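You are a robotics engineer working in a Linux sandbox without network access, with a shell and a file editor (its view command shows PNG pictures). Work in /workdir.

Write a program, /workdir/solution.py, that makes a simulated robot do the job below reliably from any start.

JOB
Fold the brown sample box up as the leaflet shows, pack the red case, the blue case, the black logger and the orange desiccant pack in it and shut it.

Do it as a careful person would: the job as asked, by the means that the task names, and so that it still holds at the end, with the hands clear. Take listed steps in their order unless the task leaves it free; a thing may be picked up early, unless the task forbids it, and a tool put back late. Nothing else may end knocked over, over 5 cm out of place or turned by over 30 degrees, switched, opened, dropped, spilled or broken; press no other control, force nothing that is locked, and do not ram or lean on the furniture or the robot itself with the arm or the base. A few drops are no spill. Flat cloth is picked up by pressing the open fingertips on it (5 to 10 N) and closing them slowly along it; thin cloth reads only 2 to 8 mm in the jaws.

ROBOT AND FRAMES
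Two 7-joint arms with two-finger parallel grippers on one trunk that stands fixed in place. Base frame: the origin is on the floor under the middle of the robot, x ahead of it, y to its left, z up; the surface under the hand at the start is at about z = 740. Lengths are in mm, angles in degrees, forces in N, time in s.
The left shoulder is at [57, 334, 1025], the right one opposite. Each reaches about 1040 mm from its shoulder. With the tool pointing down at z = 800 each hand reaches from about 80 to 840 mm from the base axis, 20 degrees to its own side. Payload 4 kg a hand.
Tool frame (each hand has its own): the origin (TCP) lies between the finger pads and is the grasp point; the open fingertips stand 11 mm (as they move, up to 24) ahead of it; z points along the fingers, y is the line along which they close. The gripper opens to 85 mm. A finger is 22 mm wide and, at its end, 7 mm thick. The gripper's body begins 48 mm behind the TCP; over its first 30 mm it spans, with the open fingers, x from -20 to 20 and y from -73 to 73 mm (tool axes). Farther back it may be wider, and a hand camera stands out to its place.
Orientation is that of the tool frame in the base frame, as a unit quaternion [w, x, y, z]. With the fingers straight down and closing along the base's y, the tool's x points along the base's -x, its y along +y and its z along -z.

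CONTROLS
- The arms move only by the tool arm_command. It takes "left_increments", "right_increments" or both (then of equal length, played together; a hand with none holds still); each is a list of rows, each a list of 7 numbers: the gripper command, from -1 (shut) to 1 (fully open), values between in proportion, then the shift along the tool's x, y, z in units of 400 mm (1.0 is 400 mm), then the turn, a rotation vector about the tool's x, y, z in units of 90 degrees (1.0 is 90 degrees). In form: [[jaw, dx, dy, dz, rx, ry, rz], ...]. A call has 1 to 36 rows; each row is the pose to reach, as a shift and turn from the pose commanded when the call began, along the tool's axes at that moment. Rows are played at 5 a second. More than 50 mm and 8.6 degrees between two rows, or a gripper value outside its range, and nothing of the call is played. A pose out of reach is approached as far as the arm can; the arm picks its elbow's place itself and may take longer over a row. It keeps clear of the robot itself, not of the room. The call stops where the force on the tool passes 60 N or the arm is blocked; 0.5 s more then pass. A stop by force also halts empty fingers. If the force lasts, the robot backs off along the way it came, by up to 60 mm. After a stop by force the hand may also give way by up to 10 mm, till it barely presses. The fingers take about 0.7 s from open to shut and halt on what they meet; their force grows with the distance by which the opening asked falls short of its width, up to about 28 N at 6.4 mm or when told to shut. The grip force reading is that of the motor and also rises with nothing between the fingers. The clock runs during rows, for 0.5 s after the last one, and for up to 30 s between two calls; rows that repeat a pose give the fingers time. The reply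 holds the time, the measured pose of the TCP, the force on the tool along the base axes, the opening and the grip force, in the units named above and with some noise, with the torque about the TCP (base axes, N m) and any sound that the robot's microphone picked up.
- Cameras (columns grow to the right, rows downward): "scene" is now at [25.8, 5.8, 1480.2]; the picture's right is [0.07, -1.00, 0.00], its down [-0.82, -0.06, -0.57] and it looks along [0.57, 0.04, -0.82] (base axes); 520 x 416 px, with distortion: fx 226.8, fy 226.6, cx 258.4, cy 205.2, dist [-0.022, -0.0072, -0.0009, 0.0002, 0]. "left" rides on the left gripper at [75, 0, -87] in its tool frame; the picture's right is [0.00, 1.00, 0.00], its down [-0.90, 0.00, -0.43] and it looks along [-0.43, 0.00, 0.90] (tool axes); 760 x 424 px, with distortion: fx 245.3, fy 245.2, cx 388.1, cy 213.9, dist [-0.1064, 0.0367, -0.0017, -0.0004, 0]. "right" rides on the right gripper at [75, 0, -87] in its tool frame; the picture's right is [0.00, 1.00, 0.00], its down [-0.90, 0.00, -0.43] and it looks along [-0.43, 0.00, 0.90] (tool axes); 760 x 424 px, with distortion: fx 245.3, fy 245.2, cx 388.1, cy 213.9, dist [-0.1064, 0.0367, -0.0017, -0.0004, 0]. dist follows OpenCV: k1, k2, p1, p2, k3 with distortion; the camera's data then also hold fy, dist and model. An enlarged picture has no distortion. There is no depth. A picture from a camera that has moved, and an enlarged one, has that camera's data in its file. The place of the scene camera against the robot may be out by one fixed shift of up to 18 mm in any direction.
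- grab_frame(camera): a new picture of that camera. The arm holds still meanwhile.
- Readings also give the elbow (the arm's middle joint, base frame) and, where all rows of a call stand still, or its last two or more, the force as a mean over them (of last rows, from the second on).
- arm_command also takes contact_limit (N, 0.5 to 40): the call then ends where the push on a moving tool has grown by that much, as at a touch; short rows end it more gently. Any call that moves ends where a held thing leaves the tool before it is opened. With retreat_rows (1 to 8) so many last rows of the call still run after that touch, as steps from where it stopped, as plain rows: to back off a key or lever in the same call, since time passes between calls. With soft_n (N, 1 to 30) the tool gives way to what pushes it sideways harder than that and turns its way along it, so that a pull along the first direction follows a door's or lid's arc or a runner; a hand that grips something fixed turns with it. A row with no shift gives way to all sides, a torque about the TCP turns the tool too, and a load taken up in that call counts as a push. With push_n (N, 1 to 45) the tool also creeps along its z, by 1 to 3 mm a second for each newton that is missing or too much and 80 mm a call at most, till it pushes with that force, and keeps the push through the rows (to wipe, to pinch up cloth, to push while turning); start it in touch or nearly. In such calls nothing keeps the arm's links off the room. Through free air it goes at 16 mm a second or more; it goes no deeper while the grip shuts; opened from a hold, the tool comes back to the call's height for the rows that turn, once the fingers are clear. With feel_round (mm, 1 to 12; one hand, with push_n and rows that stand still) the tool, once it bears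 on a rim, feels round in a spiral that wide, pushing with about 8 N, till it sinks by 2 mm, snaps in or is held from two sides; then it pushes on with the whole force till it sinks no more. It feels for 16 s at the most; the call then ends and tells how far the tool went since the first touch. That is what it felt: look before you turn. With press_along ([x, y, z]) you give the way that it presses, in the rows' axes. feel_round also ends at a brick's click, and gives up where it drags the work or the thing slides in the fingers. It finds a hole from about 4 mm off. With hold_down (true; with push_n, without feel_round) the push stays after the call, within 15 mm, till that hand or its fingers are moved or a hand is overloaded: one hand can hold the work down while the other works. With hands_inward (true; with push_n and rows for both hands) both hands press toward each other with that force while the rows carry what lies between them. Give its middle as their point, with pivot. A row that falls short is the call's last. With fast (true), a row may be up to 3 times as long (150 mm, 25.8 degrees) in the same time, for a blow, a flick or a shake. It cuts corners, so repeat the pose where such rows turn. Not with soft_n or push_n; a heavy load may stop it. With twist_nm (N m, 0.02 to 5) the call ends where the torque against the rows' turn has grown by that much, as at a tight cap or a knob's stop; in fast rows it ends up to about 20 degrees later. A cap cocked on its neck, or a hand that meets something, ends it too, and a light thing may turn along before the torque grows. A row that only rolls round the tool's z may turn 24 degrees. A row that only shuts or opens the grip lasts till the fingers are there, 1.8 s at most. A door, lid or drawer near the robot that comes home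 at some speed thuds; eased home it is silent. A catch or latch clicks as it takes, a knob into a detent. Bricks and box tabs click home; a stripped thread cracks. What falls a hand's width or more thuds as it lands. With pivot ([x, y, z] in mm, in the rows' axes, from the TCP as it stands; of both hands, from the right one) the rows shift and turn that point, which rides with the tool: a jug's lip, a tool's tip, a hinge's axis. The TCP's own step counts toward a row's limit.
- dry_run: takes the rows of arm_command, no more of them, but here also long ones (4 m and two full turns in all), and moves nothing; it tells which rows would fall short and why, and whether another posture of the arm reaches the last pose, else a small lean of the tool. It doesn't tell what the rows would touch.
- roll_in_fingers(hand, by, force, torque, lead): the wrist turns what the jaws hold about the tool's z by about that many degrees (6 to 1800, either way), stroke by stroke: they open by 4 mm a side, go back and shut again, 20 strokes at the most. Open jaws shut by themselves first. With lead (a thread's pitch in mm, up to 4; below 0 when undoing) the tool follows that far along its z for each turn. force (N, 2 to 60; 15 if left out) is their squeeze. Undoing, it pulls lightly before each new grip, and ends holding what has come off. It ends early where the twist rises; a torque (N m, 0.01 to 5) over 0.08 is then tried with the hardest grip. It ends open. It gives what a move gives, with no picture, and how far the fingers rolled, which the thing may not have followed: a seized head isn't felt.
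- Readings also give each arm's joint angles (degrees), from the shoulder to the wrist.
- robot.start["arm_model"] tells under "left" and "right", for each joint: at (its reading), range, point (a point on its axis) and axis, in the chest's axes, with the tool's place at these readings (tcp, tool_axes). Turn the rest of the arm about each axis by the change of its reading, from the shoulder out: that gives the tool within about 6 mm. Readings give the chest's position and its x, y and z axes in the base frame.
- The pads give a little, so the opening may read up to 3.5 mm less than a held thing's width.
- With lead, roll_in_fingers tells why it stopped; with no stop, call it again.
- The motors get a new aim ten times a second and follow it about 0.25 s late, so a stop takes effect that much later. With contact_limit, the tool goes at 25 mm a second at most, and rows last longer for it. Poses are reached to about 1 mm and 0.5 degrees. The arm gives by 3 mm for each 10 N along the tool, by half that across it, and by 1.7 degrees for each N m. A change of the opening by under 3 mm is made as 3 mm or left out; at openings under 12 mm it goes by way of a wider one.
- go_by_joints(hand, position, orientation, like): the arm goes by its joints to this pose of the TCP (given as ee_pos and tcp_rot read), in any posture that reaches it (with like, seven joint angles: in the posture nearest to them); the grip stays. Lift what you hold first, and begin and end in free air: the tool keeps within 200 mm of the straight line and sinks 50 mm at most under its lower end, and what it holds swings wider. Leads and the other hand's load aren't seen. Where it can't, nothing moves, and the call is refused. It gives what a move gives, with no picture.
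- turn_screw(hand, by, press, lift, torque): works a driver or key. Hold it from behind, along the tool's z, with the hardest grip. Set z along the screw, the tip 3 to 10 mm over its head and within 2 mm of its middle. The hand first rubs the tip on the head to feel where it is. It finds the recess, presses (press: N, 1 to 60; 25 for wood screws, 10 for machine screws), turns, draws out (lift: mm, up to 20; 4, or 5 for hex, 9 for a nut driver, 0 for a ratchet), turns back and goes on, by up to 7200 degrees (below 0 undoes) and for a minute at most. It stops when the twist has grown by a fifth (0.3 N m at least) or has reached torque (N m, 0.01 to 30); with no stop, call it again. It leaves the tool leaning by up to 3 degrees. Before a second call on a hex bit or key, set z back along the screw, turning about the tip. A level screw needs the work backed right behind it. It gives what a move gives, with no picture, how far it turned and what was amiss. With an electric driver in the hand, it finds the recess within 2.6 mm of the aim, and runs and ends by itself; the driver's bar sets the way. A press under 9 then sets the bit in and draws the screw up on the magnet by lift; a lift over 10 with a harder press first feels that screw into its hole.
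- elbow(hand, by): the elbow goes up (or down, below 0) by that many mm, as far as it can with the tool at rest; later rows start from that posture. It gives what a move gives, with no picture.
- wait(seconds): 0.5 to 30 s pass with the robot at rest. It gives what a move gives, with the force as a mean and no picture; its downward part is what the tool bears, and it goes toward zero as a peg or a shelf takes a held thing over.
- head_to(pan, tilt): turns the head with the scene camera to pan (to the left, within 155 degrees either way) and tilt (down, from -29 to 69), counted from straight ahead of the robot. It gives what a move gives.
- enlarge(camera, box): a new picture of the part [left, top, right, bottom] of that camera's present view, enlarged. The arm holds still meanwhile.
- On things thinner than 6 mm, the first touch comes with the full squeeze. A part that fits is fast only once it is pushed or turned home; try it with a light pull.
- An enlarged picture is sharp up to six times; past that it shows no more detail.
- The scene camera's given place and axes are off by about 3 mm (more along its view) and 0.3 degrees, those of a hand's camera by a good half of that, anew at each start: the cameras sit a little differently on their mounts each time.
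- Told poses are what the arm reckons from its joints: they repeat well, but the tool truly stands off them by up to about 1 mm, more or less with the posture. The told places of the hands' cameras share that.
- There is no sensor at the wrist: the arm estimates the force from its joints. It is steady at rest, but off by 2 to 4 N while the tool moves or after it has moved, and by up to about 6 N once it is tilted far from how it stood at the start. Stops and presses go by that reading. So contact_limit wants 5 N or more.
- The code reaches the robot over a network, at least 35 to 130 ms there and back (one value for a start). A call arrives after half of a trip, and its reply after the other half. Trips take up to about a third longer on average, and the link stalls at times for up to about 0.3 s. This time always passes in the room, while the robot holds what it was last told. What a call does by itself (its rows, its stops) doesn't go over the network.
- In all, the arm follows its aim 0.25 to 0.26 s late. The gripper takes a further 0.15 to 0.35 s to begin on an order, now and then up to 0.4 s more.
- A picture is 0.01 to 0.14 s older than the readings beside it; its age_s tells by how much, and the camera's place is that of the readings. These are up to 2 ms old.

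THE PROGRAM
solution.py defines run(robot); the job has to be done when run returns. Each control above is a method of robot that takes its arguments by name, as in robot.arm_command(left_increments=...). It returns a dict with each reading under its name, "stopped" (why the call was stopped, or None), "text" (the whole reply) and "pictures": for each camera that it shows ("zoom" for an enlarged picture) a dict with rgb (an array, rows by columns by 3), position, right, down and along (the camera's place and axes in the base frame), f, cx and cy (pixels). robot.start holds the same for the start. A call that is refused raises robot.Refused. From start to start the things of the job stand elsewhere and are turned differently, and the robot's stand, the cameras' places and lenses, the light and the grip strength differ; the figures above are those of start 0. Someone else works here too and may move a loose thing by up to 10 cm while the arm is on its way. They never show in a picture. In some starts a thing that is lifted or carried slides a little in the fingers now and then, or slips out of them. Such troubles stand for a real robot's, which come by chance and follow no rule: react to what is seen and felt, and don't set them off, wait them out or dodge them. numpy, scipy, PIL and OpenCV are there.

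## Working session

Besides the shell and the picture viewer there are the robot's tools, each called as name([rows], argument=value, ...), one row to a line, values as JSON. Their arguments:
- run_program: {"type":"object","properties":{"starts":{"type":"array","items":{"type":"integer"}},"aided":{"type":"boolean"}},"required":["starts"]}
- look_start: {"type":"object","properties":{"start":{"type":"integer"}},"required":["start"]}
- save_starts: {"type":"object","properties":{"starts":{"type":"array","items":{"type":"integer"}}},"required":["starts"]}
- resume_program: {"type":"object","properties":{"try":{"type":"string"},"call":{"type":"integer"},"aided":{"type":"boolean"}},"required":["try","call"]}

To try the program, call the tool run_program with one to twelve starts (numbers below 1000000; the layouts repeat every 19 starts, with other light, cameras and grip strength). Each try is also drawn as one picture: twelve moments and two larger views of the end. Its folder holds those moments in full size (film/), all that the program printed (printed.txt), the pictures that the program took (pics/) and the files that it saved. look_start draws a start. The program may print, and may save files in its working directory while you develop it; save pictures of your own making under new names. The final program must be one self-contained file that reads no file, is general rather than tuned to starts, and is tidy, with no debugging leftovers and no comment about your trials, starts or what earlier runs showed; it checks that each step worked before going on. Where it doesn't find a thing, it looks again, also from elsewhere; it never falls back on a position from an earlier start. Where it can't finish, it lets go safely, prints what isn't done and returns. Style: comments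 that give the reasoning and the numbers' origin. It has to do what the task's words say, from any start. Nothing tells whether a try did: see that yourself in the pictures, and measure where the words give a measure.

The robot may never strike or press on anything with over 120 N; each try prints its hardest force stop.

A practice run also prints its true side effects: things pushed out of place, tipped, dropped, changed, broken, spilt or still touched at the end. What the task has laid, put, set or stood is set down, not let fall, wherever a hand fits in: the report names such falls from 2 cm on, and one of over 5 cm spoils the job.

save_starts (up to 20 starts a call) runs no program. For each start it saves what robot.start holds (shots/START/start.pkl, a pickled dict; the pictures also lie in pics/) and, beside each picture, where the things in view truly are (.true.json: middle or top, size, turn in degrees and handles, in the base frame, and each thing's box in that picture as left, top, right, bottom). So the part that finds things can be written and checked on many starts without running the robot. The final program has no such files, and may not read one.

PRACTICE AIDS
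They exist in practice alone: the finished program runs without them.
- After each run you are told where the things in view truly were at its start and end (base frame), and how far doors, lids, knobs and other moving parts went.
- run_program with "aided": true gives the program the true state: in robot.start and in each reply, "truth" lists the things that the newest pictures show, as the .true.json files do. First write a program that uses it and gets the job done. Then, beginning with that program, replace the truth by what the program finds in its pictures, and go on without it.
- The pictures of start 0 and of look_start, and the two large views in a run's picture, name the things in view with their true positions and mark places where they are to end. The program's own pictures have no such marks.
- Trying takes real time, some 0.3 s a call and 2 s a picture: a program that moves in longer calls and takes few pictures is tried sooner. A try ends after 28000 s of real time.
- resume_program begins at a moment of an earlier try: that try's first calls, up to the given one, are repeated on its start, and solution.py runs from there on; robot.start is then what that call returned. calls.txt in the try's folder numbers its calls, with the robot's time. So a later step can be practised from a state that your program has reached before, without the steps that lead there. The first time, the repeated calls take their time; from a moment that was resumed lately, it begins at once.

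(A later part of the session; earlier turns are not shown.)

```bash
cd /workdir; cat src/f_fold.py
```

```text
class Crease:
    """One hand working at one crease of the box.

    Places are given as x (outward from the crease), z (up) and t (along it).  `slant` leans
    the wrist along the crease, to keep it in reach or clear of the other hand.
    """

    def __init__(self, bench, hand, point, out, spin, length, slant=0):
        self.bench, self.arms, self.hand = bench, bench.arms, hand
        self.point, self.out = np.r_[point, 0.], np.r_[out, 0.]
        self.along = np.abs(self.out[[1, 0, 2]])
        self.spin, self.length, self.slant = spin, length, slant

    def move(self, path, step=6, **options):
        self.arms.move(self.hand, path, step, **options)

    def finger(self, x, z, tilt=10, t=0, slant=None, jaws=0):
        """The pose that puts the edge of the fingertip which faces the crease at (x, z, t)."""
        slant = self.slant if slant is None else slant
        axes = lean(*(self.out * tilt + self.along * slant)[:2], self.spin)
        at = (0, -(7 + jaws / 2) * np.sign(axes[:, 1] @ self.out), tip_ahead(jaws) if jaws else TIP)
        return self.bench.tip(self.point + self.out * x + self.along * t + (0, 0, z), axes, at)

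    def pinch(self, angle, radius, tilt, gap, out=0):
        """The pose for jaws on a raised lip, `gap` mm from its crease, when the panels between
        that crease (`radius` mm out) and this one stand at `angle`."""
        x = radius * cos(angle) + gap * sin(tilt) + out
        z = CARD / 2 + radius * sin(angle) + gap * cos(tilt)
        return self.bench.tip(self.point + self.out * x + (0, 0, z), lean(*self.out[:2] * tilt, self.spin))

    def crack(self, top=55, via=None):
        """Gets a flat panel off the table; tells whether the pad kept hold of it.

        No finger fits under 3 mm of card, so the outer finger's pad, leaning back 14 degrees,
        presses 14 N on the cut edge and rides up on an arc, taking the edge along by friction.
        """
        bench, hand, length = self.bench, self.hand, self.length
        axes = lean(*self.along[:2] * self.slant, 0) @ lean(0, 0, 0).T @ lean(*self.out[:2] * 14, self.spin)
        at = (0, 11 * np.sign(axes[:, 1] @ self.out), tip_ahead(22))

        def pad(x, z):
            return bench.tip(self.point + self.out * x + (0, 0, z + ground), axes, at)

        def pad_now():
            p = bench.tip_now(hand, at) - self.point
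            return p @ self.out, p[2] - ground

        # Only 1.3 mm of the pad overlap the edge, so the table's height is felt, not trusted.
        ground = 1.7 + 7 * abs(sin(self.slant))
        bench.go(hand, pad(length + 8, 10), 22, via=via)
        idle, sag = bench.force(hand) @ self.out, pad_now()[1] - 10
        self.move(pad(length + 7, -3.5 - sag), 4)
        ground += max(pad_now()[1], -1) - sag
        squeeze = 3
        for i in range(6):
            self.move(pad(length - squeeze, -1.8 + .5 * min(i, 2)), 2)
            felt = bench.force(hand) @ self.out - idle
            if felt > 13 or i == 5:
                break
            give = pad_now()[0] - length + squeeze
            squeeze += np.clip((14.5 - felt) * max(give, 1) / max(felt, 3), 1.5, 6)
        edge = pad_now()[0]
        if felt > 8:
            # The aim stays as far inside the edge's arc as the arm gave way under the push.
            radius = 2 * length - squeeze - edge - .5
            self.move([pad(edge - length + radius * cos(a), radius * sin(a) - 1.2)
                       for a in np.linspace(0, top, 11)[1:]], 2)
            felt = bench.force(hand) @ self.out - idle
            self.arms.wait(5)
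        x, z = pad_now()
        self.move([pad(x + 6, z + 6), pad(length + 14, max(z, 25) + 12)])
        return felt > 5

    def lift(self, start=20):
        """The shut fingertips go under the raised edge and stand the panel up."""
        length = self.length
        self.move([self.finger(length + 14, length)] * 3, 10, jaws=0)
        self.move([self.finger(length + 8, length * sin(start) - 7)]
                  + [self.finger(length * cos(a) - 4, length * sin(a) - 7) for a in np.linspace(start, 90, 12)])

    def overfold(self, peak, t=0, slant=None, deeper=0):
        """Card springs back to about 0.6 of the angle at which it was held for 8 s."""
        slant = self.slant if slant is None else slant
        radius = self.length - 6

        def pose(angle, down=0):
            share = min(1, (angle - 85) / 15)
            return self.finger(radius * cos(angle) + .15 * down, CARD / 2 + radius * sin(angle) - down,
                               t=t * share, slant=self.slant + (slant - self.slant) * share)

        self.move([pose(a) for a in np.linspace(min(95, peak), peak, 10)])
        if deeper:
            self.move(pose(peak, deeper), 3)
        self.arms.wait(8)
        self.move([pose(a) for a in np.linspace(peak, min(100, peak), 5)]
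                  + [self.finger(25, radius + 3, t=t, slant=slant),
                     self.finger(30, self.length + 20, t=t, slant=slant)], 8)


# What each stage asks of the box's place: its most awkward hand poses (hand, fingertip, lean
# of the wrist) and the spots that card, fingers or grippers sweep.
TRAY_POSES = [('left', (0, 10, 0), (0, 20)), ('left', (155, 108, 90), (15, 15)),
              ('left', (0, 70, 110), (0, 0)), ('right', (-132, -105, 13), (0, -40))]
BLANK_SPOTS = [(140, 130), (140, 0), (140, -130), (127, -261), (70, -322), (-70, -322), (86, 186), (-86, 186)]
FIRST_WORK = TRAY_POSES + [('left', (-137, -5, 10), (-14, 15))], BLANK_SPOTS
TRAY_WORK = TRAY_POSES, BLANK_SPOTS + [(184, 30), (184, -30), (172, 130), (172, -130), (0, 222)]
LID_WORK = ([('left', (0, -225, 90), (0, 20)), ('left', (37, -31, 80), (0, 0)),
             ('right', (-135, -215, 0), (-14, -42))],
            [(172, -185), (172, -245), (0, -360), (93, 90), (0, 90), (-93, 90)])


class Folder(Bench):
    """The leaflet's steps."""

    def until(self, what, done, action, tries=4, will_do=None, creases=()):
        """Repeats an action until a measurement says that it has worked.

        `will_do` is a milder test, for when the tries have run out; `creases` are those that a
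        broken-off action may have left at any angle.
        """
        for _ in range(tries):
            if done():
                return
            try:
                action()
            except Failed as trouble:
                print(f'{what}: {trouble}')
                self.recover(creases)
        if not (done() or will_do and will_do()):
            raise Failed(f'{what} did not work')

    def bend(self, crease, angle, action, also=(), least=None, tries=4):
        """Works at a crease until it is seen to rest beyond `angle`, or in the end beyond `least`."""
        self.until(f'folding the {crease}', lambda: self.box[crease] > angle, action, tries,
                   lambda: self.box[crease] > (least or angle), [crease, *also])

    def recover(self, creases=()):
        self.let_go()
        self.box.lid_down = False
        if self.room is not None:       # the box has been found
            for hand in HANDS:
                self.park(hand, height=230)
            self.look(**{name: self.box[name] for name in creases})

    def measure(self, name, expected):
        self.look(**{name: expected})

    def fold_side(self, end):
        name, hand = f'{END[end]} side', 'left' if end < 0 else 'right'
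        sign = SIDE[hand]
        # Near the robot the wrist also leans left, away from the right shoulder.
        crease = Crease(self, hand, (91.5 * end, -5 * sign), (end, 0), 270 * sign, 48.5, 15 * (end < 0))

        def fold():
            self.hold(OTHER[hand], -10 * sign)
            self.brace((end, 0))
            if self.box[name] < 15:
                raised_up = crease.crack(via=150 * sign)
                self.measure(name, 24 * raised_up)
            if self.box[name] >= 15:
                crease.lift()
                crease.overfold(146, 50 * sign, 15 * sign if end < 0 else 10 * sign, deeper=10)
                # At 146 degrees the ears meet the blank and are bent back a little.
                self.look(**{name: 87, f'{END[end]} front ear': -15, f'{END[end]} back ear': -15})

        self.bend(name, 76, fold, least=70)

    def fold_ear(self, end, way):
        """A fingertip sweeps the ear about its upright crease, to 148 degrees so that it rests at 86."""
        name = f'{END[end]} {"front" if way > 0 else "back"} ear'
        hand = 'left' if way > 0 else 'right'
        tilt = 15 if end > 0 else 30 if way > 0 else 40     # near the robot, lean clear of the shoulder

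        def pose(angle, gap=0, z=13 if tilt > 30 else 9):
            out = np.array([-end * sin(angle), way * cos(angle), 0])
            face = np.array([end * cos(angle), way * sin(angle), 0])
            off = CARD / 2 + np.abs(face[:2]) @ (7, 10) + gap
            axes = lean(15 * (face[0] if end > 0 else max(face[0], 0)), way * tilt, 270 * way)
            return self.tip((93 * end, 78.3 * way, z) + out * (44 if way > 0 else 40) + face * off, axes)

        def fold():
            self.hold(*(('right', -35, 36) if way > 0 else ('left', 10)))
            start = min(-22, self.box[name])
            self.go(hand, pose(start, 12), 0, via=150 * way)
            self.arms.move(hand, [pose(a) for a in np.linspace(start, 148, 13)], 6)
            self.arms.wait(8)
            self.arms.move(hand, [pose(a) for a in np.linspace(148, 70, 5)] + [pose(70, 5, 75)], 8)
            self.measure(name, 86)

        self.bend(name, 60, fold)

    def raise_front(self):
        self.bend('front wall', 25, self.pull_front_up, ['inner wall'])

    def lock_front(self):
        # Unless its tabs are in, the wall springs back to about 50 degrees.
        self.bend('front wall', 78, self.roll_front_in, ['wall top', 'inner wall'])

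    def raise_back(self):
        self.bend('back wall', 15, self.pull_back_up, ['flap'])

    def shut(self):
        # Unless its flap is tucked in, the lid springs back to about 55 degrees.
        self.bend('lid', 83, self.tuck_lid_in, ['back wall', 'flap'], tries=2)

    def pull_front_up(self):
        """The left hand takes the inner wall and with it stands the front wall up."""
        self.hold('right', -35, 36)
        self.brace((0, 1))
        lip = Crease(self, 'left', (0, 133), (0, 1), 0, 50.3)
        wall = Crease(self, 'left', (0, 81.5), (0, 1), 0, 48)
        if self.box['inner wall'] + self.box['wall top'] < 15:
            raised_up = lip.crack(62)
            self.measure('inner wall', 24 * raised_up)
        if self.box['inner wall'] + self.box['wall top'] < 15:
            return
        # Sliding in from outside, the lower finger lifts the lip to lie between the pads.
        wall.move([wall.pinch(0, 55, 30, 60, 30), wall.pinch(0, 55, 30, 22, 30)], 10, jaws=40)
        wall.move(wall.pinch(0, 55, 30, 22))
        self.arms.grip('left', 0)
        if not 1.5 < self.arms.opening('left') < 7:
            raise Failed('the jaws missed the inner wall')
        wall.move([wall.pinch(a, 55, 30 - a / 3, 22) for a in np.linspace(0, 90, 16)[1:]])
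        self.arms.wait(6)
        wall.move([wall.pinch(a, 55, 25, 22) for a in (75, 60)])
        self.arms.grip('left', 30)
        wall.move([wall.pinch(60, 55, 25, 72), wall.pinch(60, 55, 10, 72, 50)], 10)
        self.look(front_wall=50, wall_top=0, inner_wall=10)

    def roll_front_in(self):
        """Rolls the inner wall over the ears and presses its tabs into their slots."""
        self.hold('right', -35, 36)
        wall = Crease(self, 'left', (0, 81.5), (0, 1), 0, 48)

        def outer_pad(v, z, jaws, tilt=0):
            return self.tip((0, v, z), lean(0, tilt, 0), (0, jaws / 2, tip_ahead(jaws)))

        if self.box['wall top'] + self.box['inner wall'] < 55:
            # With the jaws 46 mm open the inner finger rolls the lip over the wall's top, 53 mm up,
            # and the outer finger comes down outside the wall and keeps it upright.
            self.go('left', wall.finger(75, 62, jaws=46), 46)
            wall.move([wall.finger(88 * cos(a), 88 * sin(a), jaws=46) for a in np.linspace(50, 90, 6)])
            wall.move([wall.finger(38 * cos(a), 53 + 38 * sin(a), max(0, (180 - a) / 9), jaws=46)
                       for a in np.linspace(95, 200, 22)], 5)
        else:
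            # The lip is curled over already, so the outer finger stands the wall up.
            self.go('left', outer_pad(135, 33, 60, 30), 60)
            wall.move([outer_pad(83.5, 36, 60, 30), outer_pad(83.5, 40, 60)], 4)
            wall.move(outer_pad(83.5, 40, 48), jaws=48)
        # Then the jaws close on both walls, the outer pad staying on the outside at v = 83.5.
        for jaws, z in ((38, 38), (33, 31), (28, 25), (22, 20), (15, 17), (11, 15)):
            wall.move(outer_pad(83.5, z, jaws), 3, jaws=jaws)
        # The left hand now holds the box, and the right one presses on the wall's top.
        self.holder = None
        axes, back = lean(22, -28, -270), lean(0, -36, -270)
        self.arms.move('right', [self.tip((0, -35, 30), back), self.tip((0, -35, 80), back),
                                 self.tip((65, 0, 80), axes), self.tip((65, 78, 75), axes)])
        self.look(['right'], front_wall=90, wall_top=52, inner_wall=120)
        self.press('right', self.tip((65, 78, 52), axes), 38)       # the tabs click at 20 to 25 N
        self.arms.move('right', self.tip((65, 78, 75), axes), 5)
        wall.move([self.tip((0, 78, 15), lean(0, 0, 0))] * 3, 3, jaws=30)
        self.arms.move('left', self.tip((0, 78, 75), lean(0, 0, 0)), 10)
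        self.park('right')
        self.park('left')
        self.look(front_wall=90, wall_top=92, inner_wall=88)

    def pull_back_up(self):
        """The right hand takes the flap and with it creases the back wall; then the lid is laid flat."""
        lip = Crease(self, 'right', (0, -282.5), (0, -1), -180, 39.5)
        wall = Crease(self, 'right', (0, -81.5), (0, -1), -180, 48.5)
        self.park('right', 380)
        self.hold('left', -225, height=130)
        self.brace((0, -1))
        if self.box['flap'] < 15:
            raised_up = lip.crack(via=-380)
            self.measure('flap', 24 * raised_up)
        if self.box['flap'] < 15:
            return
        wall.move([wall.pinch(0, 201, 30, 60, 30), wall.pinch(0, 201, 30, 21, 28)], 10, jaws=32)
        wall.move(wall.pinch(0, 201, 30, 21))
        wall.move([wall.pinch(0, 201, 30, 19)] * 2, jaws=0)
        if not 1.5 < self.arms.opening('right') < 7:
            raise Failed('the jaws missed the flap')
        self.box['flap'] = 60
        self.hold('left', 10, 22)
        arc = [wall.pinch(a, 201, 30 - a / 3, 19) for a in np.linspace(0, 90, 16)]
        wall.move(arc[1:], 15)
        self.arms.wait(6)
        # Held flat again, a crease would lose its set.  So the tray is let go and tips up
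        # by 32 degrees while the lid is laid down for its own creases.
        self.holder = None
        axes = lean(0, 22, 270)
        self.arms.move('left', [self.tip((0, 10, 90), axes), self.tip((0, 120, 220), axes)], 20)
        wall.move(arc[-2::-1], 15)
        self.box.lid_down, self.box['back wall'] = True, 32
        self.hold('left', -210, height=220)
        self.arms.grip('right', 26)
        wall.move(wall.pinch(0, 201, 30, 60, 10), 10)
        self.look(back_wall=32, flap=32)

    def lid_arc(self):
        """The left fingertip's way from the pinned lid up to where it is clear of the free one."""
        return [self.tip((0, -81.5 - 128 * cos(a), 10 + 128 * sin(a)), lean(0, 20, 270)) for a in range(0, 61, 15)]

    def hold_lid(self):
        """Pins the lid down again, if a mishap has let it up."""
        if not self.box.lid_down:
            self.park('right', 380)
            self.go('left', self.lid_arc()[-1], 0, 220)
            self.arms.move('left', self.lid_arc()[::-1], 10)
            self.press('left', self.tip((0, -210, 0), lean(0, 20, 270)), 27)
            self.holder, self.box.lid_down = ('left', -210), True
            self.look(back_wall=32)

    def fold_flap(self):
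        """The flap is folded to only 55 degrees: its spring against the inner wall keeps the lid shut."""
        crease = Crease(self, 'right', (0, -282.5), (0, -1), -180, 39.5)

        def fold():
            self.hold_lid()
            crease.lift(30)
            crease.overfold(96)
            self.measure('flap', 55)

        self.bend('flap', 43, fold, least=35)

    def fold_wing(self, end):
        name = f'{END[end]} wing'
        # The near wing lies by the right shoulder, so the wrist has to lean far out.
        crease = Crease(self, 'right', (87.5 * end, -215), (end, 0), -270, 39, -42 * (end < 0))

        def fold():
            self.hold_lid()
            self.brace((end, 0))
            if self.box[name] < 12:
                raised_up = crease.crack(via=-350)
                self.measure(name, 22 * raised_up)
            if self.box[name] >= 12:
                crease.lift()
                crease.overfold(157 if end > 0 else 150, -25, -20 if end > 0 else None)
                self.measure(name, 94)

        # Under 88 degrees a wing would land on the side wall; the pictures may read it 7 too low.
        self.bend(name, 86, fold, least=78, tries=3)

    def release_lid(self):
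        """The left hand lets the lid rise slowly, so that the tray settles and does not jump."""
        self.park('right', 380)
        if self.box.lid_down:
            self.arms.move('left', self.lid_arc() + [self.tip((0, -100, 200), lean(0, 20, 270))], 10)
        self.holder, self.box.lid_down = None, False
        self.park('left', height=220)
        self.look(back_wall=31)

    def tuck_lid_in(self):
        """Raises the back wall, swings the lid over and tucks the flap in behind the front wall."""
        move, up = self.arms.move, (0, 0, 1)
        left, right = lean(0, 25, 270), lean(0, -35, -270)

        def under_lid(angle, radius):
            point = (-15, -81.5 - radius * cos(angle), CARD / 2 + radius * sin(angle))
            return self.touch(point, (0, -sin(angle), -cos(angle)), right)

        def on_lid(angle):
            normal = np.array([0, -cos(angle), sin(angle)])
            point = (-15, -81.5 + 80 * sin(angle), 50 + 80 * cos(angle)) + normal * CARD / 2
            return self.touch(point, normal, right)

        def on_flap(lid, flap, gap=0):
            """The fingertip's edge on the flap's outside, 21 mm from its crease."""
            both = lid + flap
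            point = np.array([15, -81.5 + 152.5 * sin(lid) + 21 * sin(both), 50 + 152.5 * cos(lid) + 21 * cos(both)])
            point += (CARD / 2 + gap) * np.array([0, -cos(both), sin(both)])
            return self.tip(point, lean(0, 15, 270), (-10, 0, TIP))

        def behind(gap):
            return self.touch((-15, -83 - gap, 40), (0, -1, 0), right)

        # The left hand steadies the box on the front wall's top, outside the flap's way.
        self.go('left', self.touch((45, 86, 62), up, left), 0)
        self.look(['left'])
        move('left', [self.touch((45, 86, z), up, left) for z in (62, 40)], 4)
        self.go('right', self.tip((-15, -330, 14), right), 0, 220)
        move('right', [self.tip((-15, -275, 12), right), *(under_lid(a, 185) for a in np.linspace(10, 85, 10)),
                       under_lid(85, 130), under_lid(93, 130)], 15)
        self.arms.wait(8)
        move('right', [on_lid(a) for a in np.linspace(5, 50, 10)], 8)
        move('left', [self.tip((45, 100, 70), left), self.tip((45, 125, 150), left)], 20)
        move('right', [on_lid(55), on_lid(60)], 8)
        self.look(back_wall=90, lid=57)
        # The left finger takes the lid over by its flap; the right one becomes a stop behind the box.
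        move('left', [on_flap(50, 60, 25), on_flap(60, 60, 5), on_flap(62, 62)], 10)
        move('right', [on_lid(45), self.tip((-15, -115, 100), right), behind(20)], 15)
        self.look(back_wall=90, lid=61, flap=62)
        move('right', behind(0), 8)
        # Bent to 106 degrees, the flap's edge clears the inner wall on its way down.
        move('left', [on_flap(*a) for a in ((63, 75), (64, 90), (65, 106), (72, 106), (77, 105), (80, 103))], 4)
        move('left', on_flap(80, 103, 20), 5)
        axes = lean(0, 15, 270)
        move('left', [self.tip(p, axes) for p in ((15, 100, 110), (15, 55, 110), (15, 55, 80))], 15)
        move('left', self.tip((15, 55, 53), axes), 4)       # level with the walls' tops
        self.arms.wait(8)
        move('left', self.tip((15, 55, 110), axes), 8)
        move('right', behind(25), 8)
        for hand in HANDS:
            self.park(hand)
        self.look(back_wall=88, lid=92, flap=85)
```

```bash
cd /workdir; cat src/b_vision.py src/c_goods.py
```

```text
# ---------------------------------------------------------------- pictures
class Camera:
    """What has been learnt about one camera: its mounting error and its colour cast."""

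    def __init__(self, shift_sd, turn_sd):
        self.values = dict.fromkeys(range(6), 0.0)     # shift and turn, in its own axes
        self.sd = [shift_sd] * 3 + [turn_sd] * 3
        self.green = None

    def fix(self):
        v = np.array(list(self.values.values()))
        return frame(v[:3], cv2.Rodrigues(np.radians(v[3:]))[0])


class View:
    """One picture, free of distortion, with its pixels sorted into card, table and the rest."""

    def __init__(self, picture, camera):
        self.camera = camera
        self.focal = np.array([picture['f'], picture.get('fy') or picture['f']], float)
        self.centre = np.array([picture['cx'], picture['cy']], float)
        self.told = frame(picture['position'],
                          np.transpose([picture['right'], picture['down'], picture['along']]))
        rgb = np.asarray(picture['rgb'], np.float32)
        if picture.get('dist') is not None:
            k = np.eye(3)
            k[0, 0], k[1, 1], k[:2, 2] = *self.focal, self.centre
            rgb = cv2.undistort(rgb, k, np.array(picture['dist'], float))
        self.rgb = cv2.GaussianBlur(rgb, (0, 0), .7)
        self.shape = rgb.shape[:2]
        # Log ratios of the channels hardly change with shade; the offset calms dark pixels.
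        r, g, b = np.moveaxis(np.log(self.rgb + 6), 2, 0)
        red, yellow = r - g, g - b
        if camera.green is None:
            table = (yellow - red > .18) & (red < -.06) & (g > 4)
            camera.green = np.median(red[table]), np.median(yellow[table])
        # Relative to the table, grey lies at (0.17, -0.10) and the card at (0.36, 0.18).
        self.red, self.yellow = red - camera.green[0], yellow - camera.green[1]
        self.warmth = self.red + self.yellow
        self.light = np.minimum(np.minimum(r, g), b)        # high only where a thing is pale
        usable = np.maximum(r, g) > 3.65         # darker than this are only the grippers
        if self.told[2, 3] < TABLE_Z + 600:
            # A hand camera's own fingers fill a wedge at the bottom and mirror what lies below.
            y, x = ((np.indices(self.shape).T - self.centre[::-1]) / self.focal[::-1]).T
            usable &= (y < .05) | (np.abs(x) > .2 + 1.5 * y)
        self.card = usable & (self.warmth > .28) & (self.red > .19) & (self.red < .8) & (self.yellow < .7)
        self.table = usable & (self.yellow - self.red > -.12) & (self.red < .1) & (self.warmth < .2)
        self.score = self.card.astype(np.float32) - self.table

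    def pose(self):
        return self.told @ self.camera.fix()

    def project(self, points):
        """Pixel positions and depths."""
        p = carry(inv(self.pose()), points)
        return p[..., :2] / np.maximum(p[..., 2:], 1) * self.focal + self.centre, p[..., 2]

    def sample(self, image, pixels):
        pixels = np.float32(pixels)
        return cv2.remap(np.float32(image), pixels[..., 0], pixels[..., 1], cv2.INTER_LINEAR)

    def paint(self, clouds):
        """The silhouette of some convex solids."""
        mask = np.zeros(self.shape, np.uint8)
        for cloud in clouds:
            pixels, depth = self.project(cloud)
            pixels = pixels[depth > 15]
            if len(pixels) > 2:
                cv2.fillConvexPoly(mask, cv2.convexHull(np.int32(np.round(pixels * 8))), 1, shift=3)
        return mask


# The patch of table that is mapped from above: rows run along x, columns along y.
CELL = 4.0
GRID = np.stack(np.meshgrid(np.arange(120, 900, CELL), np.arange(-760, 440, CELL), [TABLE_Z + CARD],
                            indexing='ij'), -1)[:, :, 0]


def from_above(view, image):
    return view.sample(image, view.project(GRID)[0])


def match_outline(view, box, reach):
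    """Where the box's outline truly runs: steps from card to table within `reach` mm of the model."""
    low, up, along, out = box.edges()
    pixels, depth = view.project(low)
    way = view.project(low + along)[0] - pixels
    normal = way[:, ::-1] * [1, -1] / (norm(way, axis=1, keepdims=True) + 1e-9)
    normal *= np.sign(np.sum(normal * (view.project(low + out)[0] - pixels), 1))[:, None]
    # Of the card's two faces, the one that shows farther out makes the outline.
    upper = np.sum(normal * (view.project(low + up)[0] - pixels), 1) > 0
    pixels = view.project(low + up * upper[:, None])[0]
    beyond = view.sample(view.paint(box.solids().values()),
                         pixels[:, None] + normal[:, None] * np.array([2, 4, 7])[:, None])
    keep = np.flatnonzero((depth > 30) & (beyond.max(1) < .3) & (pixels > 0).all(1)
                          & (pixels < view.shape[::-1]).all(1))
    if not len(keep):
        return None
    mm = depth[keep] / view.focal[0]                      # size of a pixel at each point
    steps = np.arange(-34, 35)
    line = pixels[keep, None] + normal[keep, None] * steps[:, None]
    card, table, warmth = (view.sample(i, line) for i in (view.card, view.table, view.warmth))
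    # Card 2 to 4 pixels inside and table 3 to 5 outside leaves room for blur and contact shadow.
    k = np.arange(5, len(steps) - 6)
    inside, outside = (sum(a[:, k + i] for i in r) / 3 for a, r in
                       ((card, (-4, -3, -2)), (table, (3, 4, 5))))
    half = sum(warmth[:, k + i] for i in (-3, -2, 3, 4)) / 4
    a, b = warmth[:, k] - half, warmth[:, k + 1] - half
    offset = steps[k] + a / np.maximum(a - b, 1e-6)
    good = ((inside > .8) & (outside > .8) & (a >= 0) & (b < 0)
            & (np.abs(offset) < np.maximum(reach / mm, 2)[:, None]))
    best = np.argmin(np.where(good, np.abs(offset), 99), 1)
    rows = np.flatnonzero(good.any(1))
    index = keep[rows]
    found = pixels[index] + normal[index] * offset[rows, best[rows]][:, None]
    return view, index, upper[index, None], normal[index], found, mm[rows]


def least_squares(unknowns, residuals, scale):
    """One robust Gauss-Newton step.  An unknown is (dict, key, expected value, spread)."""
    r = residuals()
    jacobian = np.zeros((len(r), len(unknowns)))
    for i, (values, key, _, _) in enumerate(unknowns):
        values[key] += .05
        jacobian[:, i] = (residuals() - r) / .05
        values[key] -= .05
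    # Neighbouring edge points err together, so each counts as if good to only 2 mm.
    weight = 1 / (1 + (r / scale) ** 2) / 2 ** 2
    prior = np.array([1 / sd ** 2 for *_, sd in unknowns])
    pull = np.array([values[key] - expected for values, key, expected, _ in unknowns])
    cover = inv(jacobian.T * weight @ jacobian + np.diag(prior))
    for (values, key, _, _), step in zip(unknowns, cover @ (jacobian.T * weight @ r + prior * pull)):
        values[key] -= step
    return r, np.sqrt(np.diag(cover))


def fit_box(views, box, creases=(), cameras=(), reach=16):
    """Fits the model's outline to the pictures; tells whether that pins the box down."""
    unknowns = [(box.values, key, box[key], sd) for key, sd in (('x', 20), ('y', 20), ('yaw', 8))]
    unknowns += [(box.values, name, box[name], sd) for name, sd in dict(creases).items()]
    unknowns += [(c.values, i, 0, c.sd[i]) for c in cameras for i in range(6)]
    for reach in (reach, reach, 10, 6, 4, 3):
        matches = [m for m in (match_outline(v, box, reach) for v in views) if m]
        if sum(len(m[1]) for m in matches) < 15:
            return False

        def residuals():
            low, up = box.edges()[:2]
            return np.concatenate([
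                np.sum((view.project(low[i] + up[i] * upper)[0] - found) * normal, 1) * mm
                for view, i, upper, normal, found, mm in matches])

        for _ in range(2):
            r, spread = least_squares(unknowns, residuals, reach / 4)
    box.quality = len(r), np.median(np.abs(r)), spread
    return np.median(np.abs(r)) < 1 and max(spread[:2]) < 1.5 and spread[2] < .8


def misfit(view, box):
    """The share of the box's visible silhouette that shows table instead of card."""
    mask = view.paint(box.solids().values()) > 0
    return view.table[mask].sum() / max(1, (view.table | view.card)[mask].sum())


def search_box(view, box, turns):
    """Coarse search: slides the model's silhouette, seen from above, over the whole table."""
    seen = from_above(view, view.score)
    start, best = dict(box.values), (0, box['x'], box['y'], box['yaw'])
    for angle in turns:
        box['yaw'] = start['yaw'] + angle
        shape = from_above(view, view.paint(box.solids().values()))
        col, row, w, h = cv2.boundingRect(np.uint8(shape > .5))
        if w and h:
            _, score, _, at = cv2.minMaxLoc(
                cv2.matchTemplate(seen, shape[row:row + h, col:col + w], cv2.TM_CCORR))
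            best = max(best, (score, start['x'] + (at[1] - row) * CELL,
                              start['y'] + (at[0] - col) * CELL, box['yaw']))
    _, box['x'], box['y'], box['yaw'] = best
    return best[0] * CELL ** 2


def scan_crease(views, box, crease, expected):
    """The angle at which a crease's panels cover the most card and the least table.

    Pixels within 1.5 mm of the rest of the box, or of the table's border, do not count: there the
    model's small errors would outweigh the evidence.  Between equals the expected angle wins.
    """
    clouds = box.solids()
    moving = [name for name in clouds if hangs_on(name, crease)]
    evidence = []
    for view in views:
        mm = norm(clouds[crease].mean(0) - view.pose()[:3, 3]) / view.focal[0]
        rim = np.ones((2 * round(max(1, 1.5 / mm)) + 1,) * 2)
        fixed = cv2.dilate(view.paint(c for name, c in clouds.items() if name not in moving), rim)
        evidence.append((np.float32(view.card) - cv2.erode(np.uint8(view.table), rim)) * (1 - fixed) * mm ** 2)
    scores = {}
    for angle in range(-44 if 'ear' in crease else 0, max(100, expected + 15), 4):
        box[crease] = angle
        clouds = box.solids()
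        scores[angle] = sum(e[view.paint(clouds[name] for name in moving) > 0].sum()
                            for view, e in zip(views, evidence)) - 8 * abs(angle - expected) ** .5
    box[crease] = max(scores, key=scores.get)


def read_box(views, box, expected):
    """Fits the box's place, and the creases that were `expected` to change; tells whether it fits."""
    box.values.update(expected)
    spread = {name: 8 if name in expected else 3 for name in list(PANELS)[1:]
              if name in expected or abs(box[name]) > 4}
    fitted = fit_box(views, box, spread)
    if fitted and expected:
        for name, angle in expected.items():
            scan_crease(views, box, name, angle)
        fitted = fit_box(views, box, spread, reach=10)
    return fitted and misfit(views[0], box) < .08


# ---------------------------------------------------------------- the goods
# Length, width, height, and the u of the column that each gets in the box.  With the two rows,
# that leaves 16 mm for a finger between them, and 11 mm or more for the lid's wings and flap.
GOODS = {
    'red case': (74, 42, 19, 37),
    'blue case': (74, 42, 19, 37),
    'black logger': (68, 34, 17, -41),
    'orange pack': (60, 40, 18, -41),
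}
ROWS = (-31, 27)
BOARD_Z = TABLE_Z + 6
Thing = namedtuple('Thing', 'x y yaw width height')       # width and height as it lies


def has_colour(name, rim, label):
    """Tells the goods apart by the (red, yellow) log ratios of their rims and labels."""
    red, yellow = rim
    if name == 'red case':
        return (red > .45) & (yellow < .12)
    if name == 'orange pack':
        return (red > .35) & (yellow > .2)
    if name == 'blue case':
        return (red < .1) & (yellow < -.28)
    return (np.hypot(red - .17, yellow + .1) < .17) & (np.hypot(label[0] - .16, label[1]) < .11)


def find_label(view, name, middle, span, cell, yaws, floor):
    """The best (contrast, x, y, yaw) of a thing's label within `span` mm of `middle`.

    Every one of the goods has a pale label 7 mm in from its ends and 5.7 mm in from its
    sides.  The picture is laid flat at the height of that label, turned to each yaw, and
    the step in lightness is measured across all four borders.
    """
    length, width, height, _ = GOODS[name]
    half = length / 2 - 7, width / 2 - 5.7
    steps = np.arange(-round((span + length / 2) / cell), round((span + length / 2) / cell) + 1) * cell
    plane = np.stack(np.meshgrid(steps, steps, [0], indexing='ij'), -1)[:, :, 0]
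    near = np.hypot(plane[..., 0], plane[..., 1]) <= span
    best = (0, 0, 0, 0)
    for yaw in yaws:
        points = carry(flat_frame(*middle, yaw, floor + height), plane)
        pixels = view.project(points)[0]
        images = view.sample(np.dstack([view.light, view.red, view.yellow]), pixels)
        rims, labels = [], []
        for axis in (0, 1):
            size = [2 * round(1 / cell) + 1] * 2
            size[axis] = 2 * round(.8 * half[1 - axis] / cell) + 1
            band = cv2.blur(images, tuple(size))
            for sign in (-1, 1):
                rims.append(np.roll(band, sign * round((half[axis] + 2) / cell), axis))
                labels.append(np.roll(band, sign * round((half[axis] - 2) / cell), axis))
        contrast = np.array(labels)[..., 0] - np.array(rims)[..., 0]
        colours = (np.moveaxis(np.mean(bands, 0)[..., 1:], 2, 0) for bands in (rims, labels))
        score = np.prod(contrast.clip(0), 0) ** .25 * near * has_colour(name, *colours)
        at = np.unravel_index(np.argmax(score), score.shape)
        best = max(best, (score[at], *points[at][:2], yaw))
    return best


def find_thing(view, name, middle, span, floor):
    """One of the goods, if it lies label up within `span` mm of `middle`; else None."""
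    length, width, height, _ = GOODS[name]
    score, x, y, yaw = find_label(view, name, middle, span, 2, range(0, 180, 10), floor)
    if score < .2:
        return None
    score, x, y, yaw = find_label(view, name, (x, y), 5, .5, yaw + np.arange(-8, 9), floor)

    def lightness(inset):
        ring = outline_samples(rect(inset - length / 2, length / 2 - inset, inset - width / 2, width / 2 - inset), 2)
        points = carry(flat_frame(x, y, yaw, floor + height), ring[None, :, :3] * (1, 1, 0))
        return view.sample(view.light, view.project(points)[0])

    # A label is paler than its rim all the way round; parts of the grippers are so only in places.
    if score > .3 and np.percentile(lightness(9), 20) > np.percentile(lightness(3), 80) + .15:
        return Thing(x, y, yaw, width, height)
    return None


def find_fallen(view, name, middle, span, floor):
    """The same for a thing that may lie label down or on its side, by a blot of its colour.

    Its footprint is the part of the floor that the blot covers both at the floor's height and at
    the height of its top; that takes off the sides which the camera sees as well.
    """
    length, width, height, _ = GOODS[name]
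    mask = has_colour(name, (view.red, view.yellow), (.16, 0))
    if name == 'orange pack':
        mask &= view.warmth > 1.1           # card in deep shade reaches 0.95
    if name == 'black logger':
        mask &= view.rgb[..., 1] < .6 * np.median(view.rgb[view.table, 1])      # the board is grey too
    steps = np.arange(-span - 40., span + 41)
    plane = np.stack(np.meshgrid(middle[0] + steps, middle[1] + steps, [floor]), -1)[:, :, 0]
    pixels = {z: view.project(plane + (0, 0, z))[0] for z in (0, height, width)}
    least, best = 14, None
    for blot in cv2.findContours(np.uint8(mask), cv2.RETR_EXTERNAL, cv2.CHAIN_APPROX_SIMPLE)[0]:
        if cv2.contourArea(blot) < 150:
            continue
        blot = cv2.fillConvexPoly(np.zeros(view.shape, np.uint8), cv2.convexHull(blot), 1)
        for across, up in ((width, height), (height, width)):
            foot = plane[view.sample(blot, pixels[0]) * view.sample(blot, pixels[up]) > .5]
            if len(foot) > length * across / 2:
                (x, y), sides, angle = cv2.minAreaRect(np.float32(foot[:, :2]))
                miss = abs(max(sides) - length) + abs(min(sides) - across)
                if miss < least:
                    least, best = miss, Thing(x, y, angle + 90 * (sides[1] > sides[0]), across, up)
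    return best
```

```bash
cd /workdir; cat src/g_pack.py src/h_run.py src/dev.py
```

```text
class Packer(Folder):
    """Packing, with the left hand: the goods lie on its side."""

    # Middles of the patches of table in which a thing is looked for.
    PATCHES = [(x, y) for y in (160, -140, -440) for x in (430, 710)]

    def __init__(self, robot):
        super().__init__(robot)
        self.seen = {}              # name: Thing, where each of the goods was last known to be
        self.slots = {}             # name: (u, v) of its place in the box
        self.carried = None         # (name, size between the jaws)

    def in_box_frame(self, name, points=(0, 0, 0)):
        """(u, v) of points given in a thing's own frame, whose x runs along its length."""
        return carry(inv(self.box.frame()) @ flat_frame(*self.seen[name][:3]), points)[..., :2]

    def floor_at(self, x, y):
        u, v, _ = carry(inv(self.box.frame()), (x, y, 0))
        if abs(u) < 92 and abs(v) < 82:
            return TABLE_Z + CARD
        return BOARD_Z if self.room_at(x, y) == 0 else TABLE_Z

    def locate(self, name, near):
        """Searches the table, from `near` outward: with the scene camera, then with the left hand's."""
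        patches = [near] + sorted(self.PATCHES, key=lambda p: norm(np.subtract(p, near)))
        self.arms.rise('left', 150)
        self.go('left', frame(CLEAR['left'], lean(0, 0, 180)))
        for middle in patches:
            found = find_thing(self.zoom([(*middle, BOARD_Z)], 215), name, middle, 205, self.floor_at(*middle))
            if found:
                return found
        for middle in patches[:5]:
            self.hover(*middle, 90, 310)        # over the leaflet, which is 270 mm high
            search = self.view('left'), name, middle, 205, self.floor_at(*middle)
            found = find_thing(*search) or find_fallen(*search)
            if found:
                return found
        raise Failed(f'the {name} is not to be seen')

    def sight(self, name):
        """Finds a thing afresh, with the left hand's camera right over it."""
        for _ in range(5):
            x, y, yaw, width, _ = self.seen[name]
            self.hover(x, y, yaw, jaws=width + 14)
            search = self.view('left'), name, (x, y), 130, self.floor_at(x, y)
            near = find_thing(*search) or find_fallen(*search)
            self.seen[name] = near or self.locate(name, (x, y))
            if near and np.hypot(near.x - x, near.y - y) < 25:
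                return
        raise Failed(f'the {name} cannot be made out')

    def spin_for(self, x, y, yaw, camera=60):
        """The spin that closes the jaws across `yaw`, with the camera about so many degrees left of
        the arm's line: there it is clear of the leaflet, and joint 7 is clear of its ends."""
        dx, dy = (x, y) - SHOULDER['left'][:2]
        middle = min(215, 180 + camera + np.degrees(np.arctan2(dy, dx)))
        return middle + wrap(yaw - middle, 180)

    def corner(self, pose):
        """Where the left hand turns on its way to a pose, so as to pass in front of the leaflet."""
        right, left = sorted((self.arms.aim['left'], pose), key=lambda m: m[1, 3])
        x, y, z = left[:3, 3]
        return frame((min(x, right[0, 3]) if y > right[1, 3] + 70 else x, y, max(z, right[2, 3])), left[:3, :3])

    def hover(self, x, y, yaw, height=150, jaws=None):
        """The left hand goes over a place, or as near to it as it reaches at that height."""
        away = np.array([x, y]) - SHOULDER['left'][:2]
        limit = np.sqrt(695 ** 2 - (height + 25) ** 2)
        x, y = SHOULDER['left'][:2] + away * np.clip(norm(away), 260, limit) / norm(away)
        pose = frame((x, y, TABLE_Z + height), lean(0, 0, self.spin_for(x, y, yaw)))
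        self.arms.rise('left', height)
        self.go('left', raised(self.corner(pose), height), jaws)
        self.go('left', pose)

    def take(self, name, axes, size):
        """Grips a thing across its side of this size, with the fingertips 3 mm over the board."""
        x, y = self.seen[name][:2]
        jaws = min(85, size + (10 if self.floor_at(x, y) == TABLE_Z + CARD else 14))
        z = max(self.floor_at(x, y) + 3, TABLE_Z + 7) + 11 * abs(axes[2, 0])
        pose = frame((x, y, z), axes) @ frame((0, 0, -tip_ahead(size)))
        above = frame((0, 0, self.seen[name].height + 11)) @ pose
        self.go('left', above, jaws, 85)
        if self.arms.move('left', pose, 4, contact_limit=8):
            self.arms.move('left', above)
            raise Failed(f'the fingers landed on something by the {name}')
        # 12 mm short gives the full squeeze; shut on nothing, the tips would swing down on the board.
        self.arms.grip('left', size - 12)
        if abs(self.arms.opening('left') - size + 1) > 5:
            self.arms.grip('left', jaws)
            raise Failed(f'the jaws missed the {name}')
        self.carried = name, size

    def follow(self, name):
        """A thing that the left hand has moved is next looked for under that hand."""
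        x, y = self.arms.pose('left')[:2, 3]
        self.seen[name] = self.seen[name]._replace(x=x, y=y)

    def bear(self, path):
        """Carries what the left hand holds along a path; stops at once if it slips out."""
        name, size = self.carried
        for pose in path:
            rows = self.arms.rows('left', swing('left', self.arms.aim['left'], pose), 25)
            stopped = self.arms.play({'left': rows})
            self.follow(name)
            if 'left the tool' in str(stopped) or self.arms.opening('left') < size - 7:
                self.carried = None
                raise Failed(f'the {name} slipped out of the fingers')
            if stopped:
                raise Failed(f'the hand with the {name} was stopped: {stopped}')

    def lower(self, depth):
        """Goes down until the carried thing meets something; tells the fingertips' height then."""
        self.arms.move('left', frame((0, 0, -depth)) @ self.arms.aim['left'], 2, contact_limit=5)
        return carry(self.arms.pose('left'), (0, 0, tip_ahead(self.carried[1])))[2]

    def release(self):
        self.arms.grip('left', min(85, self.carried[1] + 8))
        self.carried = None
        self.arms.rise('left', 90)

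    def bring_near(self, name, excess):
        """A thing out of the upright hand's reach is first moved along the table with a leaning one."""
        x, y, yaw, width, _ = self.seen[name]
        away = np.array([x, y]) - SHOULDER['left'][:2]
        # The wrist can lean only about the jaws' line, so they take the sides that face across the arm.
        ways = [np.array([cos(a), sin(a)]) for a in (yaw, yaw + 90)]
        k = int(abs(ways[1] @ away) > abs(ways[0] @ away))
        way = -ways[k] * excess * norm(away) / (ways[k] @ away)
        tilt = np.clip(np.degrees(np.arcsin(min(1, norm(way) / WRIST))), 12, 35)
        axes = lean(*way / norm(way) * tilt, self.spin_for(x, y, yaw + 90 * k, camera=0))
        self.take(name, axes, GOODS[name][0] if k else width)
        lifted = frame((0, 0, 14)) @ self.arms.aim['left']
        self.bear([lifted, frame((*way, 0)) @ lifted])
        self.lower(26)
        self.release()

    def drag(self, name, way):
        """Slides a thing by (u, v) under one fingertip, where the walls leave the jaws no room."""
        start = self.in_box_frame(name) + 4 * way / norm(way)
        self.go('left', self.tip((*start, 62), lean(0, 0, 270)), 0, 90)
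        if self.arms.move('left', self.tip((*start, 8), lean(0, 0, 270)), 2, contact_limit=6):
            pressed = frame((0, 0, -4)) @ self.arms.aim['left']        # about 10 N
            self.arms.move('left', [pressed, frame(self.box.frame()[:3, :2] @ way) @ pressed], 3)
            self.follow(name)
        self.arms.rise('left', 90)

    def put_in(self, name):
        thing, (u, v) = self.seen[name], self.slots[name]
        self.take(name, lean(0, 0, self.spin_for(*thing[:3])), thing.width)
        # Fingertips 68 mm up carry a thing just over the 52 mm walls.
        at, axes = (0, 0, tip_ahead(thing.width)), lean(0, 0, 180)
        self.bear([raised(self.arms.aim['left'], 68 + at[2])])
        self.look([])
        self.bear([self.corner(self.tip((u, v, 68), axes, at)), self.tip((u, v, 68), axes, at)])
        # If it has slid in the fingers, it may come down on its neighbour: try farther from that.
        for shift in (0, 4, 8):
            self.bear([raised(self.arms.aim['left'], 32 + at[2]), self.tip((u + np.sign(u) * shift, v, 32), axes, at)])
            if self.lower(34) < TABLE_Z + CARD + 15:
                return self.release()
        raise Failed(f'the {name} does not go down into its place')

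    def corners(self, name):
        length, width = GOODS[name][0], self.seen[name].width
        return self.in_box_frame(name, [(*c, 0) for c in rect(-length / 2, length / 2, -width / 2, width / 2)])

    def is_inside(self, name):
        """Whether it lies in the box, clear of where the wings and the flap come down."""
        u, v = self.corners(name).T
        return np.abs(u).max() < 80 and v.min() > -68 and v.max() < 62

    def is_packed(self, name):
        """Looks whether it lies in its own place, so that it leaves room for the others."""
        self.sight(name)
        off = np.abs(self.corners(name) - self.slots[name])
        return self.is_inside(name) and (off < (GOODS[name][0] / 2 + 6, 27)).all()

    def pack(self, name):
        """The next move that brings a thing toward its place, wherever it has come to lie."""
        middle, tray = self.in_box_frame(name), np.array([92, 82])
        fingers = self.in_box_frame(name, [(0, side * (self.seen[name].width / 2 + 12), 0) for side in (-1, 1)])
        reach = norm(self.seen[name][:2] - SHOULDER['left'][:2])
        outside = middle - middle.clip(-tray, tray)
        if not outside.any() and norm(self.slots[name] - middle) > 12:
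            self.drag(name, self.slots[name] - middle)
        elif outside.any() and (np.abs(fingers) < tray + 20).all(1).any():
            self.drag(name, outside * 35 / norm(outside))
        elif outside.any() and not 255 < reach < 700:
            self.bring_near(name, reach - np.clip(reach, 290, 680))
        else:
            self.put_in(name)

    def let_go(self):
        if self.carried:
            self.lower(80)
            self.release()
        super().let_go()

    def pack_all(self):
        near = self.PATCHES[0]
        for name in GOODS:
            self.seen[name] = self.locate(name, near)
            near = self.seen[name][:2]
        # Nearest first and back row first, so that none is carried over another.  But one that is
        # too near for the arm waits until there is room to move it out.
        order = sorted(GOODS, key=lambda n: (norm(self.seen[n][:2] - SHOULDER['left'][:2]) < 265, self.seen[n].x))
        for name in order:
            column = GOODS[name][3]
            self.slots[name] = np.array([column, ROWS[any(u == column for u, _ in self.slots.values())]])
        for name in order * 2:          # the second round finds any that a later one has pushed aside
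            self.until(f'packing the {name}', lambda: self.is_packed(name), lambda: self.pack(name),
                       tries=9, will_do=lambda: self.is_inside(name))


def steps(job):
    """The job in the leaflet's order: each step's name, method and arguments."""
    return [
        ('find the blank', job.survey),
        ('slide the blank into reach', job.slide, FIRST_WORK),
        ('fold the near side up', job.fold_side, -1),
        ('make room for the far side', job.slide, TRAY_WORK),
        ('fold the far side up', job.fold_side, 1),
        ('fold the far back ear in', job.fold_ear, 1, -1),
        ('fold the near back ear in', job.fold_ear, -1, -1),
        ('fold the far front ear in', job.fold_ear, 1, 1),
        ('fold the near front ear in', job.fold_ear, -1, 1),
        ('raise the front wall', job.raise_front),
        ('roll the inner wall in and lock it', job.lock_front),
        ('slide the tray into reach', job.slide, LID_WORK),
        ('raise the back wall', job.raise_back),
        ("fold the lid's flap", job.fold_flap),
        ("fold the lid's far wing", job.fold_wing, 1),
        ("fold the lid's near wing", job.fold_wing, -1),
        ('let the lid up', job.release_lid),
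        ('pack the goods', job.pack_all),
        ('shut the lid', job.shut),
    ]


def attempt(job, name, method, *arguments):
    """Does one step, a second time if need be; tells whether it is done."""
    for again in (False, True):
        try:
            if again:
                job.recover()
            method(*arguments)
            return True
        except Failed as trouble:
            print(f'Could not {name}: {trouble}.')
    return False


def run(robot):
    job = Packer(robot)
    todo = steps(job)
    while todo and attempt(job, *todo[0]):
        todo.pop(0)
    if not todo:
        print('The box is folded, packed and shut.')
        return
    try:
        job.let_go()
    except Failed as trouble:
        print(f'Could not lift the hands clear: {trouble}.')
    print('Not done: ' + '; '.join(name for name, *_ in todo) + '.')


import sys,pickle,base64,zlib,time
np.set_printoptions(suppress=True,precision=1,linewidth=250)
LOG=open('log.txt','w');TR={};FRESH=set();NC=[RESUME_CALL];PICS=[];LOOKS=[];JOB=[None]
_print=print
def print(*a,**k):
    _print(*a,**k)
    if not k: _print('PRINT',NC[0],*a,file=LOG,flush=True)
def log(*a): print(*a,file=LOG,flush=True)
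NAMES={'lid flap':'flap','left lid wing':'far wing','right lid wing':'near wing','orange desiccant pack':'orange pack','':'box'}
def tname(n):
    n=n.replace('brown sample box','').strip()
    return NAMES.get(n,n.replace('left','far').replace('right','near'))
def ab(k): return ''.join(w[0] for w in k.split()) if ' ' in k else k
_call=Arms.call
def call(s,control,**k):
    NC[0]+=1
    r=_call(s,control,**k)
    if control in('grab_frame','enlarge'): PICS.append(NC[0])
    if control!='arm_command' and control!='wait': pass
    LAST.clear()
    for t in r.get('truth') or []:
        n=tname(t['name']);o=TR.get(n)
        if o and n in('leaflet','goods board',*GOODS) and (norm(np.subtract(o['centre'],t['centre']))>1.8 or abs(wrap(o['yaw']-t['yaw']))>1.5) and (JOB[0].carried or [0])[0]!=n: log('   MOVED',NC[0],n,o['centre'],o['yaw'],'->',t['centre'],t['yaw'],t['tilt'])
    for t in r.get('truth') or []: TR[tname(t['name'])]=t;FRESH.add(tname(t['name']));LAST.add(tname(t['name']))
    if control in('arm_command','go_by_joints'):
        extra=[l for l in r['text'].split('\n') if not l.startswith(('left_','right_','clock','chest','head pan','left joints','right joints','stops so far'))]
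        if extra: log('   !',NC[0],str(extra)[:260])
    return r
LAST=set();Arms.call=call
def where():
    f=sys._getframe(2);o=[]
    while f and len(o)<2:
        if f.f_code.co_name not in('move','<lambda>','grip','rise'): o.append(f'{f.f_code.co_name}:{f.f_lineno}')
        f=f.f_back
    return '<'.join(o)
_move=Arms.move
def move(s,hand,*a,**k):
    try: return _move(s,hand,*a,**k)
    finally:
        j=JOB[0];e=j.box.frame()[:3,:3].T@(s.pose(hand)[:3,3]-s.aim[hand][:3,3]);o=OTHER[hand]
        log(f"{NC[0]} {where()} {hand[0].upper()}{j.tip_now(hand)} e{e} F{j.force(hand)} w{s.opening(hand):.0f}"+(f" hF{j.force(o).round()}" if j.holder and j.holder[0]==o else '')+' | '+' '.join(f"{ab(k)}={TR[k]['now']:.0f}" for k in sorted(LAST) if abs(TR[k].get('now',0))>1.5))
Arms.move=move
_play=Arms.play
def play(s,rows,**k):
    r=_play(s,rows,**k)
    if len(rows)>1: log(NC[0],'PLAY',*[f"{h[0].upper()}{s.pose(h)[:3,3]} e{(s.pose(h)-s.aim[h])[:3,3]} F{s.force(h)}" for h in rows],truepose() if 'box' in LAST else '')
    return r
Arms.play=play
def truepose():
    b=TR['box'];yaw=wrap(b['yaw']+180);p=np.array(b['centre'][:2])
    if b['tilt']>2: p=p+np.array([-sin(yaw),cos(yaw)])*81.5*(1-cos(b['tilt']))
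    return np.r_[p,yaw]
def report(j,tag):
    b=j.box;o=f"{NC[0]} {tag} at {np.array([b['x'],b['y'],wrap(b['yaw'])])}"
    if 'box' in FRESH: o+=f" ERR{np.array([b['x'],b['y'],wrap(b['yaw'])])-truepose()}"
    q=getattr(b,'quality',None)
    if q:o+=f" n{q[0]} r{q[1]:.2f}"
    for k in list(PANELS)[1:]:
        t=TR[k]['now'] if k in FRESH else None
        if abs(b[k])>2 or (t and abs(t)>2): o+=f" {ab(k)}={b[k]:.0f}"+('' if t is None else f"/{t:.0f}"+('*' if abs(t-b[k])>6 else ''))
    log(o)
_look=Bench.look
def look(s,*a,**k):
    FRESH.clear();n=len(PICS);before=dict(s.box.values);t0=time.process_time();w=where()
    try: _look(s,*a,**k)
    finally:
        report(s,f'LOOK {w} {time.process_time()-t0:.1f}s')
        LOOKS.append(dict(call=NC[0],where=w,args=a,expected=k,pics=list(range(n,len(PICS))),before=before,after=dict(s.box.values),lid_down=s.box.lid_down,truth={k:TR[k] for k in FRESH},cams={k:(dict(c.values),c.green) for k,c in s.cameras.items()}))
        pickle.dump(LOOKS,open('looks.pkl','wb'))
Bench.look=look
def logged(f):
    def g(view,name,*a):
        r=f(view,name,*a);t=TR.get(name) if name in LAST else None
        log(f"{NC[0]} FIND {f.__name__[5:]} {name} {np.array(r) if r else None}"+(f" true {t['centre']} {t['yaw']} tilt {t['tilt']}" if t else ''));return r
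    return g
find_thing,find_fallen=logged(find_thing),logged(find_fallen)
def state(j):
    d={k:v for k,v in j.__dict__.items() if k not in('arms','box','cameras','overview','seen')}
    if j.room is not None: d['room']=np.uint8(j.room.clip(0,40).round())
    return dict(d=d,box=dict(j.box.values),lid_down=j.box.lid_down,cams={k:(dict(c.values),c.green) for k,c in j.cameras.items()},aim=dict(j.arms.aim),jaws=dict(j.arms.jaws),
      ov=j.overview and {k:getattr(j.overview,k) for k in('focal','centre','told','shape')},call=NC[0])
def run(robot):
    j=JOB[0]=Packer(robot);S={}
    if STATE:
        s=pickle.loads(zlib.decompress(base64.b64decode(STATE)));j.__dict__.update(s['d']);j.room=np.float32(j.room);j.box.values.update(s['box']);j.box.lid_down=s['lid_down']
        for k,(v,g) in s['cams'].items(): j.cameras[k].values.update(v);j.cameras[k].green=g
        j.arms.aim,j.arms.jaws=s['aim'],s['jaws'];j.overview=View.__new__(View);j.overview.__dict__.update(s['ov']);j.overview.camera=j.cameras['scene']
    if STATE and s['call']!=RESUME_CALL:
        j.arms.aim={h:j.arms.pose(h) for h in HANDS};j.arms.jaws={h:j.arms.opening(h) for h in HANDS};j.holder=None;j.box.values.update(OVER);j.recover(list(OVER))
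    try:
        for i,(name,step,*args) in enumerate(steps(j)):
            if i<FIRST or (STOP==50 and i not in(0,1,17)): continue
            S[i]=state(j);pickle.dump(S,open('states.pkl','wb'))
            if i>=STOP: break
            log('=====',i,name,'call',NC[0],'t',j.arms.state.get('clock'));ok=attempt(j,name,step,*args);report(j,'DONE')
            if not ok: raise Failed('gave up')
            if i==0: log('edge',j.table_edge,'places',*[np.array(j.best_place(w)) for w in(FIRST_WORK,TRAY_WORK,LID_WORK)]);cv2.imwrite('room.png',np.uint8(j.room.clip(0,60)*4))
        print('finished',NC[0])
    except Failed as e:
        log('FAILED',e);print('FAILED',i,name,e,NC[0])
```

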